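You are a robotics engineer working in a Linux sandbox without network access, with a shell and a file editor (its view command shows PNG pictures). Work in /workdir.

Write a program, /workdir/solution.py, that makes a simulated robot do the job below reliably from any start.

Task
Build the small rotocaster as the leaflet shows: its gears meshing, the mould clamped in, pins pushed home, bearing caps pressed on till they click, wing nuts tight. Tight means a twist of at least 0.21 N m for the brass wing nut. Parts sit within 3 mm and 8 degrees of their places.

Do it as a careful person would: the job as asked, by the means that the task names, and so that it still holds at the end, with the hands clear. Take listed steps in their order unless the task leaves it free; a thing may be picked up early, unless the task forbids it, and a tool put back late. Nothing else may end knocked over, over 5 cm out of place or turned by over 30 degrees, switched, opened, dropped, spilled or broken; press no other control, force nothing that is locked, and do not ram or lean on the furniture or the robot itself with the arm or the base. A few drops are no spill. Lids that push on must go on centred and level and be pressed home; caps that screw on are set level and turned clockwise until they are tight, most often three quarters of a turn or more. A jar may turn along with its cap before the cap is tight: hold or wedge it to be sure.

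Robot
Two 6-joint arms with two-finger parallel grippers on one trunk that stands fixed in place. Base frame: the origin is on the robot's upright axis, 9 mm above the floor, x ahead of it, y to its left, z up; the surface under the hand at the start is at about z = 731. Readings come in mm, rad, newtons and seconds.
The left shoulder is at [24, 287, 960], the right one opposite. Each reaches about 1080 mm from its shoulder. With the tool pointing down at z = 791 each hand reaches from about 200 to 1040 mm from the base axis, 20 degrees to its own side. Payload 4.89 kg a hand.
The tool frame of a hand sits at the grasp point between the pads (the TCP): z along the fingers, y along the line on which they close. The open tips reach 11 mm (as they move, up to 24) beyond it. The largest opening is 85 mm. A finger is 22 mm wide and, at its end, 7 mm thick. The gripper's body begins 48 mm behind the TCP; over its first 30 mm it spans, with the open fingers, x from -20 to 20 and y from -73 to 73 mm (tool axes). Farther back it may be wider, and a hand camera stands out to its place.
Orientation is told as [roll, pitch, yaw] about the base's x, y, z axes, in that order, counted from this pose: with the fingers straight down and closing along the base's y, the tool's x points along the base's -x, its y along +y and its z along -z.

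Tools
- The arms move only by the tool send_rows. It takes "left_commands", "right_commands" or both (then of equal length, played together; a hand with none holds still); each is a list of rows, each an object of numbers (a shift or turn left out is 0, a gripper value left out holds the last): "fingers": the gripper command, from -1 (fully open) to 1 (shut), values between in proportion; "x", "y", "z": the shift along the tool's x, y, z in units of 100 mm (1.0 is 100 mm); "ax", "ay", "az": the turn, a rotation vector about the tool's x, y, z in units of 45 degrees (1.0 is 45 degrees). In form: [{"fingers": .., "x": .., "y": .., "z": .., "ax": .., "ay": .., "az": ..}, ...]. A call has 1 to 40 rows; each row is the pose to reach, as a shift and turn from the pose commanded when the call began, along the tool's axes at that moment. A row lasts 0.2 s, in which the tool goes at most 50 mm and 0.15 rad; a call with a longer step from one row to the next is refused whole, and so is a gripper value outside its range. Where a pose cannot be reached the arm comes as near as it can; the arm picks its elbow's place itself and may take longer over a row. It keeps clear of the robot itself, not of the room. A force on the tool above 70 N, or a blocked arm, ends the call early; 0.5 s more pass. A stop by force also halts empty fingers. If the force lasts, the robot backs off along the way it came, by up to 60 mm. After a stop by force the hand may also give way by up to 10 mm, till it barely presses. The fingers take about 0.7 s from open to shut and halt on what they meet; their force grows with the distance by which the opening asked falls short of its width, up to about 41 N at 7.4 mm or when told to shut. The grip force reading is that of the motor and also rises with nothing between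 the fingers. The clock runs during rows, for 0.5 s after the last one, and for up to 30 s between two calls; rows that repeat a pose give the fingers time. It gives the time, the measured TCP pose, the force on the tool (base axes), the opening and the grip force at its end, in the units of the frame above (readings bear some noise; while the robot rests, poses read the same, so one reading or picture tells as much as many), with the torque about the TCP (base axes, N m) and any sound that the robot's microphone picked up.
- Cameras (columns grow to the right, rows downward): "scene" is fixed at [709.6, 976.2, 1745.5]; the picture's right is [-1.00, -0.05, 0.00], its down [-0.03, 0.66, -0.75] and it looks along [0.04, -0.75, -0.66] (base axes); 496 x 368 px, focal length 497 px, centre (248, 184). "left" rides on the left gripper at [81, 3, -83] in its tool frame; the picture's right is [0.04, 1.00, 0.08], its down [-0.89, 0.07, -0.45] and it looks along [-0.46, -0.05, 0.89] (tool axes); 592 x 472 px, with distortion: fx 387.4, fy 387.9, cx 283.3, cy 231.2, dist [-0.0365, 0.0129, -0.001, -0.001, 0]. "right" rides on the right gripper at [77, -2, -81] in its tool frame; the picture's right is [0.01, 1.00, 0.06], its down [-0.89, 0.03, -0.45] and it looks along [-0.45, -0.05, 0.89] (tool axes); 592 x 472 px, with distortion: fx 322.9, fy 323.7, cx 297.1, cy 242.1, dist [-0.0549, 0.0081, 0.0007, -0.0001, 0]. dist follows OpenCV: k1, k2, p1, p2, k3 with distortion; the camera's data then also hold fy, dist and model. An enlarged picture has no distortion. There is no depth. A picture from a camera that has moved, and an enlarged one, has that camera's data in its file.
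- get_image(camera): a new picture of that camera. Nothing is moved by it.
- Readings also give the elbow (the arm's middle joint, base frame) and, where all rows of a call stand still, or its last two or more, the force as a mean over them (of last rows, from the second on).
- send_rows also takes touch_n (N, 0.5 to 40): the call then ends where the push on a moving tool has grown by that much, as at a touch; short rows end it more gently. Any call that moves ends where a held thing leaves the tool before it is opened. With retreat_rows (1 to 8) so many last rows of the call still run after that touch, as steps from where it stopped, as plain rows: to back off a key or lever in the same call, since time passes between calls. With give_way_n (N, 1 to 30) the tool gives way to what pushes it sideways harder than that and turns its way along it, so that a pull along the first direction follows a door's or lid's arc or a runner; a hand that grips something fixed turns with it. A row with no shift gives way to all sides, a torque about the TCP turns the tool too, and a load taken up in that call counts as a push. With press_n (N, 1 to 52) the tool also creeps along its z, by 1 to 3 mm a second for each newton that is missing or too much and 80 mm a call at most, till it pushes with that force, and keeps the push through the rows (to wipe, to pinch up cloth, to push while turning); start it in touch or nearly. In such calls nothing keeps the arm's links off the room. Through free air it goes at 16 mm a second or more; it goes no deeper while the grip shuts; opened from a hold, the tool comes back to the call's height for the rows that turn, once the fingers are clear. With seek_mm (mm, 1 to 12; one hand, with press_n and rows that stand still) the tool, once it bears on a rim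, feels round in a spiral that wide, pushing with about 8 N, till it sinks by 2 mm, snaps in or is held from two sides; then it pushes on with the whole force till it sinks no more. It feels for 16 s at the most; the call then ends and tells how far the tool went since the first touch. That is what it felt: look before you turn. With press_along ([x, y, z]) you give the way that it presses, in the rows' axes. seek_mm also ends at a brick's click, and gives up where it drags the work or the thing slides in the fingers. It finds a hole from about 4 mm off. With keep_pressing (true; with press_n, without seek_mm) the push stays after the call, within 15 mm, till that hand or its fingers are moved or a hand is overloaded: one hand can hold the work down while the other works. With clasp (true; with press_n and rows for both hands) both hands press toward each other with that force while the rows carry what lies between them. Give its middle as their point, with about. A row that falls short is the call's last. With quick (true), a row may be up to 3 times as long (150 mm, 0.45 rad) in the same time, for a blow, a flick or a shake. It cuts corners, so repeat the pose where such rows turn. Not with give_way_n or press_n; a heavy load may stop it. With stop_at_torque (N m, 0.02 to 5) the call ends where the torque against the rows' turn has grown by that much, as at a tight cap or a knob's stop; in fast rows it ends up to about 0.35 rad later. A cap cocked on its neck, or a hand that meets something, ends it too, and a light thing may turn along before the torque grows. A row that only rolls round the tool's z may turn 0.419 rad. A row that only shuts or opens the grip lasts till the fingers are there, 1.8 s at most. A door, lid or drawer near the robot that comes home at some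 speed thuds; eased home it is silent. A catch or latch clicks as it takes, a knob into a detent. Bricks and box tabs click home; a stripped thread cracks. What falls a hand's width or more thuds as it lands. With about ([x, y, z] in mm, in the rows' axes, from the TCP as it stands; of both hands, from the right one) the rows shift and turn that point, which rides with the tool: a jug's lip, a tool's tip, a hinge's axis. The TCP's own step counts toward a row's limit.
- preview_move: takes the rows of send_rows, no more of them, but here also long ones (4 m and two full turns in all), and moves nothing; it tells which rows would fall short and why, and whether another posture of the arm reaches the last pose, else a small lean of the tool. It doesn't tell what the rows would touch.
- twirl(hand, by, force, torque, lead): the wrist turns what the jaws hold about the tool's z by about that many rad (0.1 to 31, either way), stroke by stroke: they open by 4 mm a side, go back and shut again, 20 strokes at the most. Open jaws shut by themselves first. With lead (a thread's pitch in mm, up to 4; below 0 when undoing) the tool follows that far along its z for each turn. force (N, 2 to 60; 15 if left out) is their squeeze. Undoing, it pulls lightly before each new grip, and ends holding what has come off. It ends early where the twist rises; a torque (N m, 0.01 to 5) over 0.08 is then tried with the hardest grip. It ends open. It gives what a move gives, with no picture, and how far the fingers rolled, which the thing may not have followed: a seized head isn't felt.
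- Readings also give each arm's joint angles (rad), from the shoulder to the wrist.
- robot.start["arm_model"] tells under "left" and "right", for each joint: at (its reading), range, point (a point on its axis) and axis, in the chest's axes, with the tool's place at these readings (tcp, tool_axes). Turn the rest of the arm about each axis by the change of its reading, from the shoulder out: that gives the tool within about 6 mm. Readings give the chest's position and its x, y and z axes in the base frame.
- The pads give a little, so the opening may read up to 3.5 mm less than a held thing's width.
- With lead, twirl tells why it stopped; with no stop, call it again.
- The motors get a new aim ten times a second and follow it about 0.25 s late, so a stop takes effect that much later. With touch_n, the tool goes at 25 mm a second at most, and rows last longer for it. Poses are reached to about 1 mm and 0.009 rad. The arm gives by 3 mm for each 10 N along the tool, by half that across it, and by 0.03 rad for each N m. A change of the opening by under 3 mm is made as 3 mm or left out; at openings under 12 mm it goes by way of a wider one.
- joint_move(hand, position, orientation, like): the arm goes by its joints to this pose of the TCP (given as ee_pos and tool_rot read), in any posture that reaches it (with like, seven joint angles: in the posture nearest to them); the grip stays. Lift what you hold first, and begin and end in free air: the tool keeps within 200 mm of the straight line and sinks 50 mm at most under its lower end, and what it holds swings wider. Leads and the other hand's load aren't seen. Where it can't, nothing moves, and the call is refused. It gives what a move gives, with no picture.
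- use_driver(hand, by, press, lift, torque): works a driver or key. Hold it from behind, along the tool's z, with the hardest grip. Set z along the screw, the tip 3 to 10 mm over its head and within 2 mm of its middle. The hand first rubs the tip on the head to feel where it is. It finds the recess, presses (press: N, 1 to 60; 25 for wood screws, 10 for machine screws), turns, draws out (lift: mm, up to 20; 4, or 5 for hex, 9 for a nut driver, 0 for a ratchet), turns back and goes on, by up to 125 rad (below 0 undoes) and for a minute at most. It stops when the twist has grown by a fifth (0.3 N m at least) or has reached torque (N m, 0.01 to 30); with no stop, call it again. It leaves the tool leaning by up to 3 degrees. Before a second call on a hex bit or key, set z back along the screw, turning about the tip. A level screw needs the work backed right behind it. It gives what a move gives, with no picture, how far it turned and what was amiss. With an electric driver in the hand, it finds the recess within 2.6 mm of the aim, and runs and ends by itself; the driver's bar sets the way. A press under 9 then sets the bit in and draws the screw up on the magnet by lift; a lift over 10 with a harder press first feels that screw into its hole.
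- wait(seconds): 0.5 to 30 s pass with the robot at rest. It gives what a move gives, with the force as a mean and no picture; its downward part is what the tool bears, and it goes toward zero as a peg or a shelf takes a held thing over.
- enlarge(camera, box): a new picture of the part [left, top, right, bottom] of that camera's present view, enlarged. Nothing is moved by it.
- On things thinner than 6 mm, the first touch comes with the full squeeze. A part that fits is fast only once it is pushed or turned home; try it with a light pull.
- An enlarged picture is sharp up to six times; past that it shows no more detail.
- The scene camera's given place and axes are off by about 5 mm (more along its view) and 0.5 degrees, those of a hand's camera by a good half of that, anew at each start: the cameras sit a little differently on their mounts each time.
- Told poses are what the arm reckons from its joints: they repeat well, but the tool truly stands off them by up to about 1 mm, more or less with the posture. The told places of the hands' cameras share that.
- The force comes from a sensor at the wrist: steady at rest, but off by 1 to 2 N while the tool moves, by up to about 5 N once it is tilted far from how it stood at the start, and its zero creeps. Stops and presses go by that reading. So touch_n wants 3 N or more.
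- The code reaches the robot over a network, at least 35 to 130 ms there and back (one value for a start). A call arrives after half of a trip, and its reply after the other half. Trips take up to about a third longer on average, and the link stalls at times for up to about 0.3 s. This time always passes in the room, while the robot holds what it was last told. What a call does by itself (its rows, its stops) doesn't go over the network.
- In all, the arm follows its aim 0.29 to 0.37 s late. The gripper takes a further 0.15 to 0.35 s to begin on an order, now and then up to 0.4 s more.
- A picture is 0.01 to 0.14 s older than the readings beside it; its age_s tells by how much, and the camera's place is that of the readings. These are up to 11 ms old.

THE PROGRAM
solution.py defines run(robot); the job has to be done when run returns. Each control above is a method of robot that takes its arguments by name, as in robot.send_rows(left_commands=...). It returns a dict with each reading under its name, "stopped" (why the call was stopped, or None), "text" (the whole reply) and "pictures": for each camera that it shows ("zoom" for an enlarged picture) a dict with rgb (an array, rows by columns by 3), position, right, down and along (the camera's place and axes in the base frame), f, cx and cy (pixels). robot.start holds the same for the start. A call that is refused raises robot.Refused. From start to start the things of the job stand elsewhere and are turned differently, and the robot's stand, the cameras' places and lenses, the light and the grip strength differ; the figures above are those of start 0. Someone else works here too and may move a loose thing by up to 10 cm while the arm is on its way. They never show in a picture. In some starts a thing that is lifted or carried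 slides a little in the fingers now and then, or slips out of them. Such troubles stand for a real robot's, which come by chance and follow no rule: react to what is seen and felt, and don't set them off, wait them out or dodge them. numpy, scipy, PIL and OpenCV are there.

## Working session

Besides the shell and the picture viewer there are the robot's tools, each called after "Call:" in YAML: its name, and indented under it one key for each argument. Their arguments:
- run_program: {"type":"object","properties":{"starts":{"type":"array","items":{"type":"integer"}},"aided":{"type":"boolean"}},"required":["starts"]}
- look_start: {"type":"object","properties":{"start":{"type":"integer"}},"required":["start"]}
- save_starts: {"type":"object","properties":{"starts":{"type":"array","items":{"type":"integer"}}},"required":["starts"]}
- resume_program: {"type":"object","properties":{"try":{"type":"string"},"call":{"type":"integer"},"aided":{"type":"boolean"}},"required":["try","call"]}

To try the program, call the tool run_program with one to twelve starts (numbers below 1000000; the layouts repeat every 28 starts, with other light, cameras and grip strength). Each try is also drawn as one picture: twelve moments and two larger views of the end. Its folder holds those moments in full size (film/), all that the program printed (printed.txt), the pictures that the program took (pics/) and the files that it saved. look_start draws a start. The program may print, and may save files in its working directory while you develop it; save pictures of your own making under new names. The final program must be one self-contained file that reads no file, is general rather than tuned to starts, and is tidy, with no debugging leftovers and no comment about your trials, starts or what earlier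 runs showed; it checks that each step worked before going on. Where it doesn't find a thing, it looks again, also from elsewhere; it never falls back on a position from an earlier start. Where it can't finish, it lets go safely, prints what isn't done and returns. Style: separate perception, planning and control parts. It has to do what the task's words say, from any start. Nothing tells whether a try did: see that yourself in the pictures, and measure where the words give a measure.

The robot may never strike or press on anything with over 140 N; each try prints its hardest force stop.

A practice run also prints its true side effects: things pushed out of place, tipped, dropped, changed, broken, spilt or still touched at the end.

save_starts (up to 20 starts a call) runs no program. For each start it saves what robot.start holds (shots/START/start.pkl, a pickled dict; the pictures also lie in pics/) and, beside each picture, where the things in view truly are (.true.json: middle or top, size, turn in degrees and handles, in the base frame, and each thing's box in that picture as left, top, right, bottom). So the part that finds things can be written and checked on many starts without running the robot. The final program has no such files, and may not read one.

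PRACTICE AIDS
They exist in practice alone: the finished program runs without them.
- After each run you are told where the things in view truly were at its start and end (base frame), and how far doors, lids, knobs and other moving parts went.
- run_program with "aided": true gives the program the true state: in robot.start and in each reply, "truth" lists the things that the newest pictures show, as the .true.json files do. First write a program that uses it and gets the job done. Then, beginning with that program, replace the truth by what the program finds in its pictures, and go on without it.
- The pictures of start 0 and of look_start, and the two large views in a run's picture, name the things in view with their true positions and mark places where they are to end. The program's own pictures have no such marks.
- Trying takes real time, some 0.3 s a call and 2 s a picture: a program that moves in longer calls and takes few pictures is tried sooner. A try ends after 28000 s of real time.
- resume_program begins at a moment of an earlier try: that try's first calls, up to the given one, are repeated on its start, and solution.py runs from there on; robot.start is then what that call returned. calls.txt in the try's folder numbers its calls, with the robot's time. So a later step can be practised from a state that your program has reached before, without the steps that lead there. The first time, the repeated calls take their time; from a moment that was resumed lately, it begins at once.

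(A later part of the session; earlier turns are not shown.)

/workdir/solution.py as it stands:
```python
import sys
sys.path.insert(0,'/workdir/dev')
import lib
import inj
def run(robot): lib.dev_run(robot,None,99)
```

```bash
cd /workdir && ls runs | tail -20 && grep -E "SETBACK|gone|dropped|SHORT|not touching|INJ|inj" runs/042_*/log.txt | grep -v "wing nut isn't home" | cut -c10-170 | uniq -f1 | head -120
```

```text
041_start145
041_start146
041_start147
041_start148
041_start149
041_start150
041_start151
041_start152
041_start153
041_start154
041_start155
041_start156
042_start157
042_start158
042_start159
042_start160
042_start161
042_start162
042_start163
042_start164
start157/log.txt:[102] SETBACK INJECTED drop of the clamp bar
start157/log.txt:[102] dropped clamp bar [ 831.46 -287.3   217.  ]
start157/log.txt:[191] SETBACK the base has shifted
start157/log.txt:[249] SETBACK INJECTED drop of the upright
start157/log.txt:[249] dropped upright [1029.94 -226.    117.67]
start157/log.txt:[376] SETBACK INJECTED drop of the wing nut
start157/log.txt:[376] dropped wing nut [ 857.42 -310.47  106.23]
start157/log.txt:[672] SETBACK INJECTED drop of the mould
start157/log.txt:[672] dropped mould [ 772.94 -324.4   193.12]
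start157/log.txt:[706] gone clamp bar 0.0 1.4
start157/log.txt:[718] gone wing nut 0.2 1.55
start157/log.txt:[804] SETBACK INJECTED drop of the wing nut
start157/log.txt:[804] dropped wing nut [783.88 524.43  37.85]
start158/log.txt:[152] SETBACK INJECTED drop of the clamp bar
start158/log.txt:[152] dropped clamp bar [ 856.54 -262.41  104.34]
start158/log.txt:[177] SETBACK INJECTED drop of the clamp bar
start158/log.txt:[177] dropped clamp bar [ 859.8  -277.7   146.14]
start159/log.txt:[115] SETBACK INJECTED drop of the wing nut
start159/log.txt:[115] dropped wing nut [691.98   3.67  38.16]
start159/log.txt:[163] SETBACK INJECTED drop of the crank
start159/log.txt:[163] dropped crank [960.13 600.48  41.76]
start159/log.txt:[219] gone pin 0.18 0.9
start159/log.txt:[567] SETBACK INJECTED drop of the inner frame
start159/log.txt:[567] dropped inner frame [ 684.54 -275.57  136.03]
start159/log.txt:[679] SETBACK INJECTED drop of the mould
start159/log.txt:[679] dropped mould [ 796.01 -141.6   197.8 ]
start159/log.txt:[703] SETBACK INJECTED drop of the mould
start159/log.txt:[703] dropped mould [748.42  37.75 223.21]
start159/log.txt:[814] SETBACK there is no way to get the wing nut to its seat
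start160/log.txt:[86] SETBACK INJECTED drop of the pin
start160/log.txt:[86] dropped pin [691.31 -88.48 108.13]
start160/log.txt:[118] SETBACK the long cap has shifted
start160/log.txt:[155] SETBACK the wing nut has slipped out of the fingers
start160/log.txt:[155] dropped wing nut [768.4   58.5  109.95]
start160/log.txt:[189] SETBACK the base has shifted
start160/log.txt:[248] SETBACK the upright has slipped out of the fingers
start160/log.txt:[248] dropped upright [ 815.19 -244.98  140.34]
start160/log.txt:[277] gone inner frame 0.18 0.52
start160/log.txt:[295] gone long cap 0.12 0.61
start160/log.txt:[533] SETBACK INJECTED drop of the long cap
start160/log.txt:[533] dropped long cap [977.04 147.62 189.86]
start160/log.txt:[555] SETBACK the long cap has slipped out of the fingers
start160/log.txt:[555] dropped long cap [795.15 189.95 104.66]
start160/log.txt:[579] SETBACK the long cap is caught on something
start160/log.txt:[693] SETBACK INJECTED drop of the inner frame
start160/log.txt:[693] dropped inner frame [ 772.72 -440.99  148.35]
start160/log.txt:[875] SETBACK INJECTED drop of the wing nut
start160/log.txt:[875] dropped wing nut [ 741.85 -462.12  225.85]
start160/log.txt:[995] SETBACK INJECTED drop of the wing nut
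start160/log.txt:[995] dropped wing nut [808.92 161.67 226.15]
start161/log.txt:[72] SETBACK INJECTED drop of the clamp bar
start161/log.txt:[72] dropped clamp bar [ 623.01 -255.43  102.3 ]
start161/log.txt:[90] SETBACK the pin has shifted
start161/log.txt:[155] SETBACK INJECTED drop of the mould
start161/log.txt:[155] dropped mould [ 889.04 -539.94  150.99]
start161/log.txt:[194] SETBACK INJECTED drop of the upright
start161/log.txt:[194] dropped upright [ 835.16 -425.3   160.92]
start161/log.txt:[322] SETBACK the pin isn't where it was
start161/log.txt:[506] SETBACK the fingers didn't close properly on the long cap
start161/log.txt:[556] SETBACK INJECTED drop of the inner frame
start161/log.txt:[556] dropped inner frame [ 637.75 -427.33  188.34]
start161/log.txt:[559] gone clamp bar 0.03 0.5
start161/log.txt:[677] SETBACK INJECTED drop of the short cap
start161/log.txt:[677] dropped short cap [ 678.93 -118.8   244.78]
start161/log.txt:[722] SETBACK the mould has slid too far in the fingers
start162/log.txt:[86] SETBACK INJECTED drop of the wing nut
start162/log.txt:[86] dropped wing nut [711.72 259.93 107.87]
start162/log.txt:[673] SETBACK INJECTED drop of the wing nut
start162/log.txt:[673] dropped wing nut [711.85 259.56  79.37]
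start162/log.txt:[891] SETBACK the fingers didn't close properly on the wing nut
start163/log.txt:[182] SETBACK the fingers didn't close properly on the pin
start163/log.txt:[301] SETBACK the rest's seat can't be watched
start163/log.txt:[442] SETBACK INJECTED drop of the inner frame
start163/log.txt:[442] dropped inner frame [1025.86 -200.33  194.17]
start163/log.txt:[552] SETBACK INJECTED drop of the mould
start163/log.txt:[552] dropped mould [746.26 -51.53 193.32]
start163/log.txt:[587] gone wing nut 0.01 1.98
start163/log.txt:[610] SETBACK the mould has slid too far in the fingers
start163/log.txt:[856] SETBACK the wing nut wasn't found
start163/log.txt:[1556] SHORT left_ee_pos: [471.1, 560.4, 1067.8] left_tool_rot: [0.0, -0.002, -0.002] left_joint angles: [-0.642, -0.173, 0.0, 1.92, 1.749, 1.57
start163/log.txt:[1556] SETBACK the right arm was stopped on its way: out of reach
start163/log.txt:[1673] SETBACK the wing nut wasn't found
start164/log.txt:[44] SETBACK INJECTED drop of the inner frame
start164/log.txt:[44] dropped inner frame [ 745.66 -146.4   247.35]
start164/log.txt:[69] SETBACK INJECTED drop of the inner frame
start164/log.txt:[69] dropped inner frame [ 816.04 -251.35  240.3 ]
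start164/log.txt:[78] gone upright 0.04 1.6
start164/log.txt:[118] SETBACK the pin has slipped out of the fingers
start164/log.txt:[118] dropped pin [1035.36  249.48   39.71]
start164/log.txt:[327] SETBACK the rest has shifted
start164/log.txt:[343] gone inner frame 0.08 0.54
start164/log.txt:[437] SETBACK the rest has slipped out of the fingers
start164/log.txt:[437] dropped rest [748.73  46.94 158.32]
start164/log.txt:[565] SETBACK the rest wasn't found
start164/log.txt:[742] SETBACK the rest has shifted
start164/log.txt:[765] SHORT left_ee_pos: [694.0, 32.1, 791.2] left_tool_rot: [0.0, 0.002, 2.695] left_joint angles: [0.368, 0.806, 0.0, 1.363, 2.173, 1.571, 3.0
start164/log.txt:[766] SHORT left_ee_pos: [599.9, 90.0, 816.3] left_tool_rot: [0.009, 0.0, 2.728] left_joint angles: [0.332, 0.56, 0.0, 1.74, 2.3, 1.562, 3.06] l
start164/log.txt:[775] gone rest 0.17 0.54
start164/log.txt:[807] SETBACK the rest wasn't seen in its seat
```

```bash
cd /workdir && cat dev/inj.py && wc -l src/*.py && cat dev/lg.sh && cat dev/sol.sh
```

```text
"""practice only: lets go of carried parts now and then, to exercise the recoveries"""
import lib,random
R=random.Random()
P={'wing nut':.45,'clamp bar':.35,'mould':.35,'inner frame':.35,'outer frame':.25,'crank':.2,'upright':.1,'short cap':.06,'long cap':.03,'pin':.04,'rest':.04}
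old=lib.Scout.try_travel;N=[0]
def try_travel(self,arm,goal,opening=None,roundabout=True):
    if arm.held and N[0]<5 and R.random()<P.get(arm.held.name,0):
        route=lib.Surroundings(self.world,arm).route(goal,opening,roundabout)
        if route and len(route)>7:
            k=R.randrange(1,min(14,len(route)-4));part=arm.held;N[0]+=1;P[part.name]*=.6
            arm.follow(route[:k],rest=1);arm.held=None;arm.follow([arm.aim]*3,min(85,arm.width+16));arm.set_fingers(0)
            arm.dropped,arm.aim=part,arm.tool
            raise lib.Setback(f'INJECTED drop of the {part.name}')
    return old(self,arm,goal,opening,roundabout)
lib.Scout.try_travel=try_travel
    19 src/00_head.py
   301 src/10_geometry.py
   252 src/20_kit.py
    93 src/30_body.py
   234 src/40_views.py
   331 src/45_search.py
   144 src/46_strays.py
   239 src/48_world.py
   161 src/50_planning.py
   418 src/55_grasps.py
   134 src/57_steps.py
   209 src/60_control.py
   111 src/65_looking.py
   345 src/70_skills.py
   120 src/80_job.py
  3111 total
#!/bin/bash
# lg.sh run [from] [to]: the log without the routine lines
awk -v a=${2:-0} -v b=${3:-99999} '{n=substr($1,2)+0; if(n>=a&&n<=b) print}' /workdir/runs/$1/log.txt | cut -c1-${W:-170}
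#!/bin/bash
# usage: sol.sh [stop] [runs/NNN_startX/ckNNNN.pkl] ; freezes a copy of src so that editing can go on
R=None; [ -n "$2" ] && R="'/workdir/$2'"
cat > /workdir/solution.py <<F
import sys
sys.path.insert(0,'/workdir/dev')
import lib
$3
def run(robot): lib.dev_run(robot,$R,${1:-99})
F
```

```bash
cd /workdir && cat src/80_job.py src/70_skills.py
```

```text
# ======================================================================================================================
# The job
# ======================================================================================================================

MOST_SETBACKS_IN_A_ROW, MOST_STEPS = 10, 120


class Job:
    """Works through the leaflet, each time doing the first thing that is left to do."""

    def __init__(self, robot):
        self.rig = Rig(robot)
        self.arms = self.rig.arms
        self.world = self.fitter = None
        self.tight_nuts = []
        self.centrings = 0
        self.is_checked = False

    def look_over(self):
        self.world = World([arm.camera for arm in self.arms], survey(self.rig))
        self.fitter = Fitter(self.arms, self.world)
        try:
            for name in self.world.missing():
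                self.fitter.search_all_over(name)
        finally:
            self.world.site = choose_site(self.world, self.arms)

    def advance(self, seat):
        """Does the next thing toward filling the seat."""
        world, fitter = self.world, self.fitter
        self.is_checked = False
        if not world.loose(seat.name):
            if not fitter.search_all_over(seat.name):
                raise Setback(f"the {seat.name} wasn't found")
        elif not (transfer := next_transfer(world, self.arms, seat)):
            world.site = world.site if world.built else choose_site(world, self.arms)
            raise Setback(f"there is no way to get the {seat.name} to its seat")
        elif transfer.part is world.base:
            fitter.slide(transfer)
        elif transfer.is_pressed:
            fitter.wipe(transfer)
        elif not transfer.seat:
            fitter.move_aside(transfer)
        elif world.entered_host(transfer.part):
            fitter.finish(transfer)
        else:
            fitter.fit_in(transfer)

    def tighten(self, seat):
        if not (transfer := transfer_to_seat(self.world, self.arms, self.world.built[seat], seat)):
            raise Setback("a wing nut can't be reached")
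        self.fitter.turn_tight(transfer)
        self.tight_nuts.append(transfer.part)

    def check(self):
        """Looks the machine over. Where the work has shifted the frames along their axle, they are set back."""
        world = self.world
        self.fitter.inspect()
        self.is_checked = True
        if len(world.built) < len(SEATS) or self.centrings > 2:
            return
        frame = world.built[AXLE_SEAT]
        way = -AXLE_SEAT.offset(frame, world.base)[0] * world.base.pose[:3, 0]
        trace("frames off", way)
        if norm(way) > 1 and (transfer := level_transfer(world, self.arms, frame, shifted(frame.pose, way), room=1)):
            self.is_checked, self.centrings = False, self.centrings + 1
            self.fitter.ease_over(transfer, way)

    def left_to_do(self):
        """The steps that are left, as (what it is, how it is done). Both nuts are run down, then tightened."""
        if not self.world:
            return [("find the parts and build the machine", self.look_over)]
        steps = []
        for seat in SEATS:
            if seat is SEATS[-1]:
                steps += [("tighten a wing nut", partial(self.tighten, nut)) for nut in reversed(SEATS)
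                          if nut.name == "wing nut" and self.world.built.get(nut) not in self.tight_nuts]
            if seat not in self.world.built:
                steps.append((f"fit the {seat.name}", partial(self.advance, seat)))
        return steps + [("check the machine", self.check)] * (not self.is_checked)

    def work(self):
        setbacks = 0
        for _ in range(MOST_STEPS):
            trace("checkpoint", self)
            count = len(self.left_to_do())
            try:
                if self.world:
                    self.fitter.free_hands()
                    self.fitter.keep_track()
                if not self.left_to_do():
                    return
                self.left_to_do()[0][1]()
                setbacks *= len(self.left_to_do()) == count
            except Setback as setback:
                trace("setback", setback)
                setbacks += 1
                if setbacks > MOST_SETBACKS_IN_A_ROW:
                    raise
            for arm in self.arms:
                arm.whim = DICE.normal(0, 0.3 * min(setbacks // 2, 2), (3, 3))
        raise Setback("the work got no further")

    def withdraw(self):
        """Sets down what the hands hold and takes them away from the work."""
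        if self.fitter:
            self.fitter.free_hands()
            for arm in 2 * self.arms:
                self.fitter.park(arm)


def run(robot):
    job = Job(robot)
    for step in (job.work, job.withdraw):
        try:
            step()
        except Setback as setback:
            print(f"Stopped: {setback}.")
    left = [what for what, _ in job.left_to_do()]
    print(f"Not done: {', '.join(left)}." if left else "The rotocaster is built.")
# ======================================================================================================================
# Control: taking parts, setting them down and fitting them in
# ======================================================================================================================

HOVER = 6.0
MOST_WEIGHT = 11.0
CAP_FORCE = 55.0
NUT_TWIST = 0.48
NUT_PITCH = 1.0
NUT_TURNS = 3.3
NUT_OPENING = 40.0


class Handler(Scout):
    """Moves parts about on the table."""

    def reach_for(self, transfer):
        """Takes the hand to the part, once a close look has shown that it is still there. Tells if it touched early."""
        arm, part, grasp = transfer.arm, transfer.part, transfer.grasp
        self.make_room(arm, transfer.pick.tool)
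        self.travel(arm, backed_off(transfer.pick.tool, APPROACH), transfer.pick.opening)
        self.world.confirm(part, arm.look(part.corners, 20))
        moved = difference(part.pose, transfer.pick.frame, grasp.points)
        if norm(moved[:3]) > 3 or norm(moved[3:]) > 0.1:
            raise Setback(f"the {part.name} has shifted")
        tool = grasp.tools(part.pose, skewed=True)
        return bool(arm.steer(backed_off(tool, 35), rest=0) or arm.move(tool, touch_n=8))

    def grip(self, transfer):
        arm, part, grasp = transfer.arm, transfer.part, transfer.grasp
        if not self.reach_for(transfer):
            arm.set_fingers(0)
            trace("grip", part.name, arm.hand, arm.width - grasp.widths, transfer.cost, grasp.costs, np.arccos(-0.99999 * arm.tool[2, 2]) / DEG)
            if grasp.widths - 3 < arm.width < grasp.skewed_widths + 2:
                part.pose = arm.tool @ inverse(grasp.frames)
                return arm.take(part)
        self.release(arm, max(transfer.pick.opening, arm.width + 6))
        if part in self.world.loose():
            self.world.forget(part)
        raise Setback(f"the fingers didn't close properly on the {part.name}")

    def carry(self, transfer, lead):
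        """Takes the part to where its way into its new place begins."""
        arm, part = transfer.arm, transfer.part
        self.grip(transfer)
        if not all(arm.draw(way, MOST_WEIGHT) for way in (way_from_under(self.world, arm), LIFT * Z) if way.any()):
            self.release(arm, transfer.pick.opening)
            self.world.forget(part)
            raise Setback(f"the {part.name} is caught on something")
        self.make_room(arm, transfer.put.tool)
        self.travel(arm, shifted(transfer.put.tool, lead))

    def back_off(self, arm):
        arm.move(within_reach(arm.model, backed_off(arm.aim, APPROACH)), rest=2)
        arm.aim = arm.tool

    def release(self, arm, opening):
        arm.held = None
        if arm.width < opening - 1:
            arm.set_fingers(opening)
        self.back_off(arm)

    def set_down(self, arm, station):
        """Lowers the held part, which may have slid in the fingers, till it touches the table, and lets go."""
        part = arm.held
        if not arm.steer(shifted(station.tool, 16 * Z), rest=0, touch_n=5):
            arm.shift(-18 * Z, 2, touch_n=4)
        self.release(arm, station.opening)
        part.pose = station.frame
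        if abs(part.pose[2, 2]) < 0.999:
            return self.world.forget(part)
        self.world.confirm(part, arm.look(part.corners, 20))

    def move_aside(self, transfer):
        self.world.moved.append(transfer.part.name)
        self.carry(transfer, LIFT * Z)
        self.set_down(transfer.arm, transfer.put)

    def put_away(self, arm):
        """Sets what the arm holds down on a free spot."""
        if not (station := resting_station(self.world, arm, arm.held, inverse(arm.hold), arm.width)):
            raise Setback(f"there is no place to set the {arm.held.name} down")
        self.travel(arm, shifted(station.tool, LIFT * Z))
        self.set_down(arm, station)

    def free_hands(self):
        for arm in self.arms:
            if arm.held:
                self.put_away(arm)
            if arm.dropped:
                trace("dropped", arm.dropped.name, arm.dropped.centre - Z * self.world.floor)
                if arm.dropped is not self.world.base:
                    self.world.forget(arm.dropped)
                arm.dropped = None
                self.back_off(arm)

    def slide(self, transfer):
        """Draws a part over the table to its new place."""
        arm, part = transfer.arm, transfer.part
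        self.park(arm.other)
        self.grip(transfer)
        stopped = arm.move(shifted(transfer.put.tool, Z), 8, touch_n=30)
        self.release(arm, transfer.put.opening)
        self.world.confirm(part, arm.look())
        if stopped:
            self.inspect()
            raise Setback(f"the {part.name} met something on its way")

    def wipe(self, transfer):
        """Draws a part over the table under the finger tips. It has to be looked for afterwards."""
        arm, part = transfer.arm, transfer.part
        self.world.works_at_edge |= part.name == "rest"
        self.park(arm.other)
        if self.reach_for(transfer) or arm.shift(-30 * Z, 2, touch_n=4):
            goal = shifted(transfer.put.tool, arm.way_left(transfer.put.tool, -Z) * Z)
            arm.move(goal, 8, press_n=8, press_along=(-Z @ arm.aim[:3, :3]).tolist())
            trace("wiped", difference(arm.tool, goal), arm.force)
            arm.aim, part.pose = arm.tool, transfer.put.frame
        self.back_off(arm)
        self.world.forget(part)


class Fitter(Handler):
    """Builds parts onto the machine. While one hand brings a part, the other's camera watches from the side."""

    def watch(self, arm, part, seat):
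        host = self.world.host(seat)
        worth = measuring_worth(self.world, arm, [part, host], seat.mouth(host))
        if not self.face(arm.other, seat.mouth(host), 260, worth):
            raise Setback(f"the {seat.name}'s seat can't be watched")

    def measure(self, arm, part, seat):
        """Finds the part, held or in its seat, and the machine in both hands' views. Tells whether that went well."""
        host = self.world.host(seat)
        points = np.r_[part.corners, part.at(seat.frame(host)).corners]
        own, other = arm.look(points), arm.other.look(points)
        trace("dump", self.world, part, arm.tool if arm.held else SEATS.index(seat), own, other)
        guesses = guesses_in_hand(part, arm.tool) if arm.held else guesses_in_seat(part, seat, host)
        return self.world.measure(part, guesses, own, other)

    def home(self, arm, seat):
        """The tool's pose with the held part home."""
        return arm.held.nearest_pose(seat.poses(arm.held, self.world.host(seat))) @ inverse(arm.hold)

    def line_up(self, arm, seat):
        """Brings the held part right before its seat, and gives the tool's pose with the part home."""
        part, host = arm.held, self.world.host(seat)
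        self.watch(arm, part, seat)
        for count in range(4):
            if not self.measure(arm, part, seat):
                raise Setback(f"the {part.name} and its seat weren't seen well")
            arm.take(part)
            home, way = self.home(arm, seat), seat.direction(host)
            goal = shifted(home, -way * (seat.depth * host.scale + HOVER))
            if not has_room(self.world, arm, home):
                raise Setback(f"the {part.name} has slid too far in the fingers")
            nose = apply(inverse(home) @ seat.frame(host), np.multiply(seat.nose, host.scale))
            off = difference(arm.tool, goal, nose)
            trace("line up", off[:3], off[3:] / DEG)
            if count and norm(cross(off[:3], way)) < 0.45 and norm(off[3:]) < 0.01 + 0.5 / part.shape.radius:
                break
            arm.settle(goal, nose, way)
        return home

    @contextmanager
    def touching(self, arm, station, outward, force=None):
        """Keeps the arm's finger tips right before a station, or pressed on there, if they can get to it."""
        if station and self.try_travel(arm, shifted(station.tool, LIFT * outward), station.opening):
            arm.steer(shifted(station.tool, 1.5 * outward), 6)
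            if force:
                arm.press(-outward, force, keep_pressing=True)
            if force: trace("touching", arm.force)
            yield
            if force: trace("touched", arm.force)
            arm.steer(shifted(arm.tool, LIFT * outward), rest=0)
        else:
            if force or station: trace("not touching", bool(station))
            yield

    def braced(self, transfer):
        """Keeps the other arm's finger tips right behind the machine, if the seat has a backing."""
        station = transfer.seat.backing and bracing(self.world, transfer)
        return self.touching(transfer.arm.other, station, transfer.seat.direction(self.world.host(transfer.seat)))

    def enter(self, arm, seat, home, may_seek):
        """Takes the held part into its seat, if need be feeling round for it. Tells whether it is past the rim."""
        way, depth = seat.direction(self.world.host(seat)), seat.depth * self.world.scale
        arm.advance(home, way, 1 if seat.name == "crank" else 2.5, touch_n=6)
        trace("in", difference(arm.tool, home)[:3])
        if arm.way_left(home, way) < (depth + 3 if seat.name == "wing nut" else depth - min(5, depth / 2)):
            return True
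        if may_seek and seat.name != "wing nut":
            arm.press(way, 10, seek_mm=4)
            arm.align(home, way)
            return self.enter(arm, seat, home, False)
        return False

    def make_fast(self, arm, seat, home):
        """Brings a part that has gone in home.

        A nut gets only a few turns between two looks, since one that runs too deep tips the clamp bar.
        """
        way = seat.direction(self.world.host(seat))
        if seat.name.endswith("cap"):
            self.click(arm, home, way)
        elif seat.name == "wing nut":
            self.park(arm.other)
            self.screw(arm, seat, 2 * np.pi * min(NUT_TURNS, (arm.way_left(home, way) - 0.6) / NUT_PITCH))
        else:
            if seat.name == "pin" or arm.way_left(home, way) > 0.8:
                arm.push(home, way, 12)
            if arm.way_left(home, way) > 1.5:
                arm.push(home, way, 50 if seat.backing else 25)

    def click(self, arm, home, way):
        """Presses the held cap on till it clicks. One that stays silent is tried with a light pull.

        If that takes it off although it was right down, it is the wrong way up.
        """
        if arm.push(home, way, CAP_FORCE, until="snap"):
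            return
        cap, was_down = arm.held, arm.way_left(home, way) < 0.5
        if arm.draw(-LIFT * way, 5):
            if was_down:
                cap.pose = cap.turned(cap.pose, UPSIDE_DOWN)
                arm.take(cap)
            raise Setback(f"the {cap.name} doesn't click")

    def screw(self, arm, seat, angle):
        """Turns the held nut on by an angle, in strokes of half a turn. Ends where it is tight, and tells whether."""
        nut, stud = arm.held, seat.frame(self.world.host(seat))[:3, 3]
        if nut.pose[2, 3] - stud[2] > 4:
            arm.shift(-2 * Z)
            angles = np.arange(0, max(0.1, ROLL_LIMIT - 0.1 - arm.roll), 0.13)
            arm.follow([nudged(arm.aim, np.r_[0, 0, 0, -step * Z], stud) for step in angles])
            angle -= angles[-1]
        arm.held, centred = None, np.r_[nut.centre[:2], stud[2] + 2 + tip_reach(arm.width)]
        arm.set_fingers(NUT_OPENING)
        arm.steer(arm.model.tool(centred, -Z, arm.roll))
        stopped = is_tight = False
        while angle > 0.3 and not is_tight:
            if arm.roll > ROLL_LIMIT - 1:
                arm.set_fingers(NUT_OPENING)
                arm.spin(-np.pi, 0.4)
            if arm.width > NUT_OPENING - 5:
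                arm.set_fingers(0)
            if arm.width < 10:
                break
            before = arm.roll
            is_tight = stopped and self.tighten(arm)
            if not is_tight:
                stopped = arm.spin(min(angle, ROLL_LIMIT - 0.1 - arm.roll), 0.3, stop_at_torque=0.08)
            angle -= max(arm.roll - before, 0.3)
        nut.pose = pose(stud, arm.tool[:3, :3] @ UPSIDE_DOWN @ turn(0.4 * bool(is_tight) * Z))
        arm.set_fingers(NUT_OPENING)
        return bool(is_tight)

    def tighten(self, arm):
        """Turns on in small steps. The pads slip on the hub of a seated nut till they meet its wings."""
        twists = []
        for count in range(18):
            arm.spin(0.035, 0.035, rest=1)
            twists.append(arm.torque[2])
            if twists[-1] > NUT_TWIST or count > 3 and max(twists[-3:]) < 0.045:
                break
        trace("twists", np.array(twists))
        return twists[-1] > NUT_TWIST

    def check_seated(self, arm, part, seat, leeway=1):
        """Looks how the part that the arm has let go sits, and counts it as built on if it is home."""
        world, host = self.world, self.world.host(seat)
        world.built.pop(seat, None)
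        if not arm.other.faces(seat.mouth(host)):
            self.watch(arm, part, seat)
        if not self.measure(arm, part, seat):
            world.forget(part)
            raise Setback(f"the {part.name} wasn't seen in its seat")
        trace("seated", part.name, seat.offset(part, host)[:3], seat.offset(part, host)[3:] / DEG)
        if not seat.holds(part, host, leeway):
            raise Setback(f"the {part.name} isn't home")
        world.built[seat] = part

    def insert(self, transfer, may_seek):
        """Lines the held part up and tells whether it went in. If so it is made fast and let go."""
        arm, seat = transfer.arm, transfer.seat
        home = self.line_up(arm, seat)
        before = arm.tool
        with self.braced(transfer):
            if has_entered := self.enter(arm, seat, home, may_seek):
                self.make_fast(arm, seat, home)
                self.release(arm, transfer.put.opening)
            else:
                arm.steer(before, 5)
        return has_entered

    def fit_in(self, transfer):
        """Takes the part to its seat and makes it fast there. Failing that, it is drawn back the way it came."""
        arm, seat = transfer.arm, transfer.seat
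        self.carry(transfer, -seat.direction(self.world.host(seat)) * (seat.depth + 20))
        start = arm.tool
        try:
            if not any(self.insert(transfer, may_seek=count or seat.backing) for count in range(3)):
                raise Setback(f"the {seat.name} didn't go in")
        finally:
            if arm.held:
                arm.steer(start, 5, touch_n=20)
        self.check_seated(arm, transfer.part, seat)

    def finish(self, transfer):
        """Grips a part that has gone part of the way into its seat, and brings it home."""
        arm, seat = transfer.arm, transfer.seat
        self.travel(arm, backed_off(transfer.pick.tool, APPROACH), transfer.pick.opening)
        with self.braced(transfer):
            self.grip(transfer)
            home = self.home(arm, seat)
            if seat.name != "wing nut" and not seat.backing:
                arm.align(home, -Z)
            self.make_fast(arm, seat, home)
            self.release(arm, transfer.pick.opening)
        self.check_seated(arm, transfer.part, seat)

    def ease_over(self, transfer, way):
        """Shifts a part of the machine, with all that is built onto it, within its play."""
        arm = transfer.arm
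        self.grip(transfer)
        goal = shifted(arm.tool, way)
        arm.steer(goal, 2)
        arm.shift(difference(goal, arm.tool)[:3] @ unit(way) * unit(way), 2, rest=2)
        trace("eased", way, difference(goal, arm.tool)[:3], arm.force)
        self.release(arm, transfer.pick.opening)
        for part in self.world.load_of(transfer.part)[1:]:
            part.pose = shifted(part.pose, way)

    def turn_tight(self, transfer):
        """Turns a nut that has been run down till it is tight. The other hand keeps the machine from turning along."""
        arm = transfer.arm
        self.park(arm.other)
        self.travel(arm, backed_off(transfer.pick.tool, APPROACH), transfer.pick.opening)
        with self.touching(arm.other, holding_down(self.world, transfer), Z, 10):
            self.grip(transfer)
            is_tight = self.screw(arm, transfer.seat, 40)
            self.release(arm, NUT_OPENING)
        self.check_seated(arm, transfer.part, transfer.seat, leeway=2)
        if not is_tight:
            raise Setback("a wing nut didn't get tight")
```

```bash
cd /workdir && W=200 dev/lg.sh 042_start159 660 900 | head -150
```

```text
[660]   snap
[660] pushed [  4.3  -1.7 -17.5] True
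[667] measure 85 s97 o91 i94
[667] seated short cap [-0.   -0.32  0.15] [-1.75  0.07 -0.22]
[667] == built 12 t 1173 real 1357
[669] review wing nut 0.82 0.53 1.82
[669] machine 0.88 2680 [ 0.24  0.1   0.08 -0.    0.   -0.  ]
[671] confirm mould 0.49
[674] grip mould right -0.09 0.18 0.0 10.2
[675] drawn [-0.32  0.14  3.21] False
[678]   thud
[679] SETBACK INJECTED drop of the mould
[679] == built 12 t 1198 real 1374
[679] dropped mould [ 796.01 -141.6   197.8 ]
[682] review clamp bar 0.56 0.62 1.78
[682] review wing nut 0.6 0.66 8.58
[682] review crank 0.45 1.29 0.99
[682] machine 0.87 1684 [-0.53  0.61  0.   -0.   -0.    0.  ]
[688] machine 0.79 2926 [ 0.02 -0.45  0.07 -0.   -0.    0.  ]
[688] review clamp bar 0.52 1.45 0.65
[688] review crank 0.43 0.67 2.15
[688] review short cap 0.83 1.52 0.77
[688] review inner frame 0.65 0.87 0.1
[688] review long cap 0.91 1.75 0.98
[688] review pin 0.35 1.48 1.55
[688] spot mould 0.52 1.36 [ 767.09 -160.76  770.31]
[694] stray mould 0.7 1.34 [ 767.19 -160.26   22.1 ] [ 0.01 -0.01 -1.  ] True
[696] confirm mould 0.49
[699] grip mould right -0.09 0.19 0.0 10.74
[700] drawn [ 0.47 -0.32  3.51] False
[703] SETBACK INJECTED drop of the mould
[703] == built 12 t 1250 real 1424
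[703] dropped mould [748.42  37.75 223.21]
[706] review wing nut 0.55 0.67 3.73
[706] review crank 0.5 0.68 3.01
[706] machine 0.79 1693 [ 0.44 -0.31  0.01  0.   -0.   -0.  ]
[713] machine 0.75 4857 [-0.09 -0.01  0.07 -0.   -0.   -0.  ]
[713] review clamp bar 0.51 1.01 0.87
[713] review wing nut 0.36 0.73 3.23
[713] review short cap 0.82 1.76 0.15
[713] review short cap 0.79 1.32 0.39
[713] review inner frame 0.51 2.09 0.08
[713] review long cap 0.53 1.89 0.96
[713] review pin 0.32 0.63 1.42
[713] spot mould 0.64 1.69 [754.13  32.61 912.26]
[719] stray mould 0.84 1.45 [754.19  32.47 164.42] [ 0.    0.02 -1.  ] True
[721] confirm mould 0.88
[724] grip mould left -0.09 -1.57 0.0 0.99
[725] drawn [ 0.   -0.14  3.35] False
[729] measure 91 m79 o87 l84 i94 s96 s97
[729] line up [-0.48  0.01 13.92] [ 0.69  1.13 -0.5 ]
[733] measure 93 m80 o87 l88 i95 s95 s97
[733] line up [ 0.08  0.17 -0.51] [-0.16  0.11  0.33]
[734] in [ 0.32  0.04 -0.05]
[739] measure 92 m94 b84 o87 l95 i96 s92 s98
[739] seated mould [ 0.69 -0.95 -0.3 ] [-0.37  0.21  0.53]
[739] == built 13 t 1319 real 1497
[741] machine 0.89 2591 [-0.56  0.16  0.08 -0.   -0.   -0.  ]
[743] confirm clamp bar 0.86
[746] grip clamp bar right -0.04 1.68 1.5 10.21
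[747] drawn [-0.22  0.41  0.69] False
[752] measure 92 c95 b76 o96 l96 i96 s96 s96 m83
[752] line up [-0.48 -0.35 14.9 ] [-0.05  0.49  0.29]
[757] measure 92 c97 b83 o97 l96 i96 s95 s96 m80
[757] line up [-0.07  0.41 -0.31] [-0.26 -0.24 -0.25]
[758] in [-0.47  0.3  -0.27]
[763] measure 90 c97 o96 l96 i93 s96 s96 m87
[763] seated clamp bar [ 0.17  0.35 -0.02] [ 0.12  0.46 -0.26]
[763] == built 14 t 1358 real 1532
[765] machine 0.89 3018 [-0.56  0.58  0.05 -0.   -0.    0.  ]
[767] confirm wing nut 0.69
[770] grip wing nut left -0.22 1.76 1.5 0.26
[771] drawn [ 0.56 -0.11  0.97] False
[776] measure 89 w89 b85 o90 i87 s96 m87 c94
[776] line up [ 0.81 -0.42 12.09] [ 1.58 -0.62  0.35]
[781] measure 92 w86 o89 i93 s94 m84 c94
[781] line up [0.35 0.01 0.12] [0.17 0.14 0.57]
[782] in [ 0.44 -0.12  6.45]
[812] machine 0.48 622 [-0.21  0.23  0.01 -0.   -0.   -0.  ]
[812] measure! 76 w73 o77 i90 s95 m93 c95
[812] seated wing nut [ 0.26 -0.02  1.25] [  0.98  -0.42 -76.36]
[812] == built 15 t 1469 real 1657
[814] machine 0.82 3556 [-0.5   0.38  0.05  0.   -0.    0.  ]
[814] SETBACK there is no way to get the wing nut to its seat
[814] == built 15 t 1469 real 1663
[816] machine 0.85 3545 [ 0.04  0.05  0.03  0.   -0.    0.  ]
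[816] SETBACK there is no way to get the wing nut to its seat
[816] == built 15 t 1469 real 1667
[818] machine 0.85 3544 [ 0.03  0.02  0.03 -0.   -0.    0.  ]
[818] SETBACK there is no way to get the wing nut to its seat
[818] == built 15 t 1469 real 1671
[820] machine 0.85 3542 [ 0.03  0.    0.02 -0.   -0.    0.  ]
[820] SETBACK there is no way to get the wing nut to its seat
[820] == built 15 t 1469 real 1676
[822] machine 0.86 3540 [ 0.04  0.06  0.02 -0.   -0.    0.  ]
[822] SETBACK there is no way to get the wing nut to its seat
[822] == built 15 t 1469 real 1681
[824] machine 0.85 3539 [ 0.02 -0.08  0.02 -0.   -0.    0.  ]
[824] SETBACK there is no way to get the wing nut to its seat
[824] == built 15 t 1469 real 1685
[826] machine 0.86 3538 [ 0.02  0.05  0.02 -0.   -0.    0.  ]
[826] SETBACK there is no way to get the wing nut to its seat
[826] == built 15 t 1469 real 1690
[828] machine 0.86 3541 [ 0.02 -0.02  0.02 -0.   -0.   -0.  ]
[828] SETBACK there is no way to get the wing nut to its seat
[828] == built 15 t 1469 real 1695
[830] machine 0.86 3541 [ 0.02 -0.02  0.02 -0.   -0.   -0.  ]
[830] SETBACK there is no way to get the wing nut to its seat
[830] == built 15 t 1469 real 1700
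[832] machine 0.86 3540 [ 0.   -0.07  0.03 -0.   -0.   -0.  ]
[832] SETBACK there is no way to get the wing nut to its seat
[832] == built 15 t 1469 real 1705
[834] machine 0.86 3538 [ 0.03  0.05  0.02 -0.   -0.    0.  ]
[834] SETBACK there is no way to get the wing nut to its seat
```

```bash
cd /workdir && cat src/57_steps.py && cat dev/t3.py && ls runs/042_start159 | head -5; ls runs/042_start159/ck*|tail -3
```

```text
# ======================================================================================================================
# Planning: the order of the transfers, and the machine's site
# ======================================================================================================================

def parts_in(world, room):
    return sorted((part for part in world.loose() if part.boxes.gap(room, 2) < 0), key=lambda part: -part.shape.radius)


def parts_in_the_way(world):
    """The parts that the base would come too near to on its way to the site, and nearer than it is."""
    swept, taken = swept_room(world.base, world.site), working_room(world.base, with_hands=False)
    return [part for part in parts_in(world, swept) if part.boxes.gap(swept, 2) < part.boxes.gap(taken, 2) - 1.5]


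def lanes_to_edge(world, board):
    """Yields ways to draw a flat board till its top juts over the table's edge: (cost, first stop, room, blockers).

    A level hand reaches the edge only between the shoulders. From elsewhere the board is then drawn along the edge.
    """
    edge, fixed = world.table.edge, world.obstacles(world.loose(), with_table=False)
    (x, y, z), foot = apply(inverse(edge), board.centre), -board.pose[:3, 2] @ edge[:3, :3]
    spin = -np.arctan2(foot[1], foot[0]) * Z
    for aside, bend in itertools.product(range(-600, 601, 30), (0, 0.4, 1)):
        goal = nudged(board.pose, np.r_[edge[:3, :3] @ (18 - x, aside, 0), spin], board.centre)
        stop = nudged(board.pose, np.r_[aside * edge[:3, 1], bend * spin], board.centre) if bend * aside else goal
        frames = [*poses_on_the_way(board.pose, stop), *poses_on_the_way(stop, goal), goal]
        lane = [board.at(frame).boxes.grown(min(4 * count, 12)) for count, frame in enumerate(frames)]
        beyond = max(0, abs(goal[1, 3]) - 380)
        if (beyond <= 180 * (x > 60) and Boxes.join(lane).gap(fixed, 1) > (-2 if z < 20 else -14)
                and world.table.room_at(apply(edge, np.array([[120, y + aside, 0]]))) > 100):
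            blockers = [part for part in parts_in(world, Boxes.join(lane)) if part is not board]
            cost = len(lane) / 8 + 2 * (beyond > 0) + sum(1 + (part.shape.radius / 70) ** 2 for part in blockers)
            yield cost, stop, lane, blockers


def transfers_to_edge(world, arms, board):
    """Yields transfers that get a board that lies flat on toward the table's edge, where its faces can be gripped."""
    for _, stop, lane, blockers in sorted(lanes_to_edge(world, board), key=lambda entry: entry[0])[:8]:
        world.lane = lane
        transfer = (next(filter(None, (transfer_aside(world, arms, part) for part in blockers)), None) if blockers
                    else pressed_transfer(world, arms, board, stop, 75))
        world.lane = []
        yield transfer


def freeing_transfers(world, arms, parts, seat=None):
    """Yields transfers that take one of the parts to a free spot, or else one of their neighbours."""
    yield from (transfer_aside(world, arms, part, seat) for part in parts)
    yield from (transfer_over(world, arms, part) for part in parts if not part.is_upright)
    for board in (part for part in parts if part.name == "rest" and abs(part.pose[2, 0]) > 0.9):
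        yield from transfers_to_edge(world, arms, board)
    for other in sorted(world.loose(), key=lambda other: other.shape.radius):
        if other not in parts and any(other.boxes.gap(part.boxes) < 15 for part in parts):
            yield transfer_aside(world, arms, other)
    yield from (transfer_over(world, arms, part) for part in parts if part.is_upright)
    yield from (raking_transfer(world, arms, part) for part in parts)


def tidying_transfers(world, arms, seat):
    """Yields transfers for the parts that are in the way of the work, or would get out of reach."""
    stranded = (part for part in world.loose() if part.name != seat.name and not stays_in_reach(world, arms, part))
    for part in itertools.chain(parts_in(world, working_room(world.base)), stranded):
        if world.moved.count(part.name) < 3 * part.kind.count and not world.entered_host(part):
            yield transfer_aside(world, arms, part) or not part.is_upright and transfer_over(world, arms, part)


def transfers_for(world, arms, seat):
    """Yields transfers that get the work on toward filling a seat, the best first; None for each that is impossible."""
    way_to_site = 0 if world.built else norm(world.base.corners - world.base.at(world.site).corners).max()
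    if way_to_site > 25:
        if blockers := parts_in_the_way(world):
            yield from freeing_transfers(world, arms, blockers)
        else:
            yield level_transfer(world, arms, world.base, world.site)
        if way_to_site > 70:
            return
    world.site = world.base.pose
    started = [part for part in world.loose(seat.name) if seat.guides(part, world.host(seat))]
    parts = started or [part for part in world.loose(seat.name) if not world.entered_host(part)]
    direct = min(filter(None, (transfer_to_seat(world, arms, part, seat) for part in parts)),
                 key=lambda transfer: transfer.cost, default=None)
    yield from (transfer for transfer in tidying_transfers(world, arms, seat)
                if not (transfer and direct and transfer.part is direct.part))
    yield direct
    if not started:
        yield from freeing_transfers(world, arms, parts, seat)


def next_transfer(world, arms, seat):
    return next(filter(None, transfers_for(world, arms, seat)), None)


def rehearse(world, arms, site):
    """Goes through the job in the mind, with the base drawn to a site, and tells what it costs."""
    world, cost = copy.deepcopy(world), 0
    world.site = site
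    for seat in SEATS:
        while seat not in world.built and world.loose(seat.name) and world.host(seat):
            transfer = next_transfer(world, arms, seat)
            if not transfer or len(world.moved) > 20 or transfer.seat and seat.backing and not bracing(world, transfer):
                return 1000 * (len(SEATS) - len(world.built))
            transfer.part.pose = transfer.put.frame
            cost += transfer.cost ** 2 / 8
            if transfer.seat:
                world.built[seat] = transfer.part
            elif transfer.part is not world.base:
                world.moved.append(transfer.part.name)
                cost += 1 + (transfer.part.shape.radius / 60) ** 2
    return cost


def likely_sites(world, arms):
    """Poses for the base, the crank's end to the left, as (rough cost, unease of the arms there, pose)."""
    studs, ends = world.scale * np.array([[(0, 47, 230), (0, -47, 230)], [(185, -40, 185), (-200, 0, 150)]])
    for x, y, yaw in itertools.product(range(660, 881, 20), range(-250, 251, 25), range(70, 111, 5)):
        site = pose((x, y, world.floor), turn(yaw * DEG * Z))
        slack = min(*(max(arm.model.slack(tool_down(stud)) for arm in arms) for stud in apply(site, studs)),
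                    *(arm.model.slack(tool_down(end)) + 15 for arm, end in zip(arms, apply(site, ends))))
        if slack > 25 and world.table.room_at(world.base.at(site).corners) > 20:
            unease = max(0, 90 - slack) / 25 + ((y + 40) / 120) ** 2 + ((yaw - 90) / 20) ** 2
            blockers = parts_in(world, Boxes.join([swept_room(world.base, site), working_room(world.base.at(site))]))
            yield unease + sum(0.6 + (part.shape.radius / 70) ** 2 for part in blockers), unease, site


def choose_site(world, arms):
    """Rehearses the job for some unlike sites, and gives the one at which it goes best."""
    tried = []
    for _, unease, site in sorted(likely_sites(world, arms), key=lambda entry: entry[0]):
        if all(norm(world.base.at(site).corners - world.base.at(other).corners).max() > 50 for _, other in tried):
            tried.append((2 * unease + rehearse(world, arms, site), site))
            trace("site", site[:2, 3], np.arctan2(site[1, 0], site[0, 0]) / DEG, unease, tried[-1][0])
        if len(tried) > 12 or sum(cost < 1000 for cost, _ in tried) > 2:
            break
    return min(tried, key=lambda entry: entry[0], default=(0, world.base.pose))[1]
from rv import *
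run,n=sys.argv[1],int(sys.argv[2])
j=ck(run,n);w=j.world
seat=[s for s in SEATS if s not in w.built][0]
for k in range(6):
    t0=time.time();t=next_transfer(w,j.arms,seat)
    if not t: print('none',time.time()-t0);break
    print(t.part.name,t.arm.hand,t.is_pressed,t.seat and t.seat.name,t.pick.tool[:3,3],t.pick.tool[:3,2],t.put.frame[:3,3],t.put.frame[2,:3],round(time.time()-t0))
    t.part.pose=t.put.frame;w.works_at_edge|=t.is_pressed and t.part.name=="rest"
    if t.seat: break
calls.txt
ck0000.pkl
ck0033.pkl
ck0047.pkl
ck0062.pkl
runs/042_start159/ck0828.pkl
runs/042_start159/ck0830.pkl
runs/042_start159/ck0832.pkl
```

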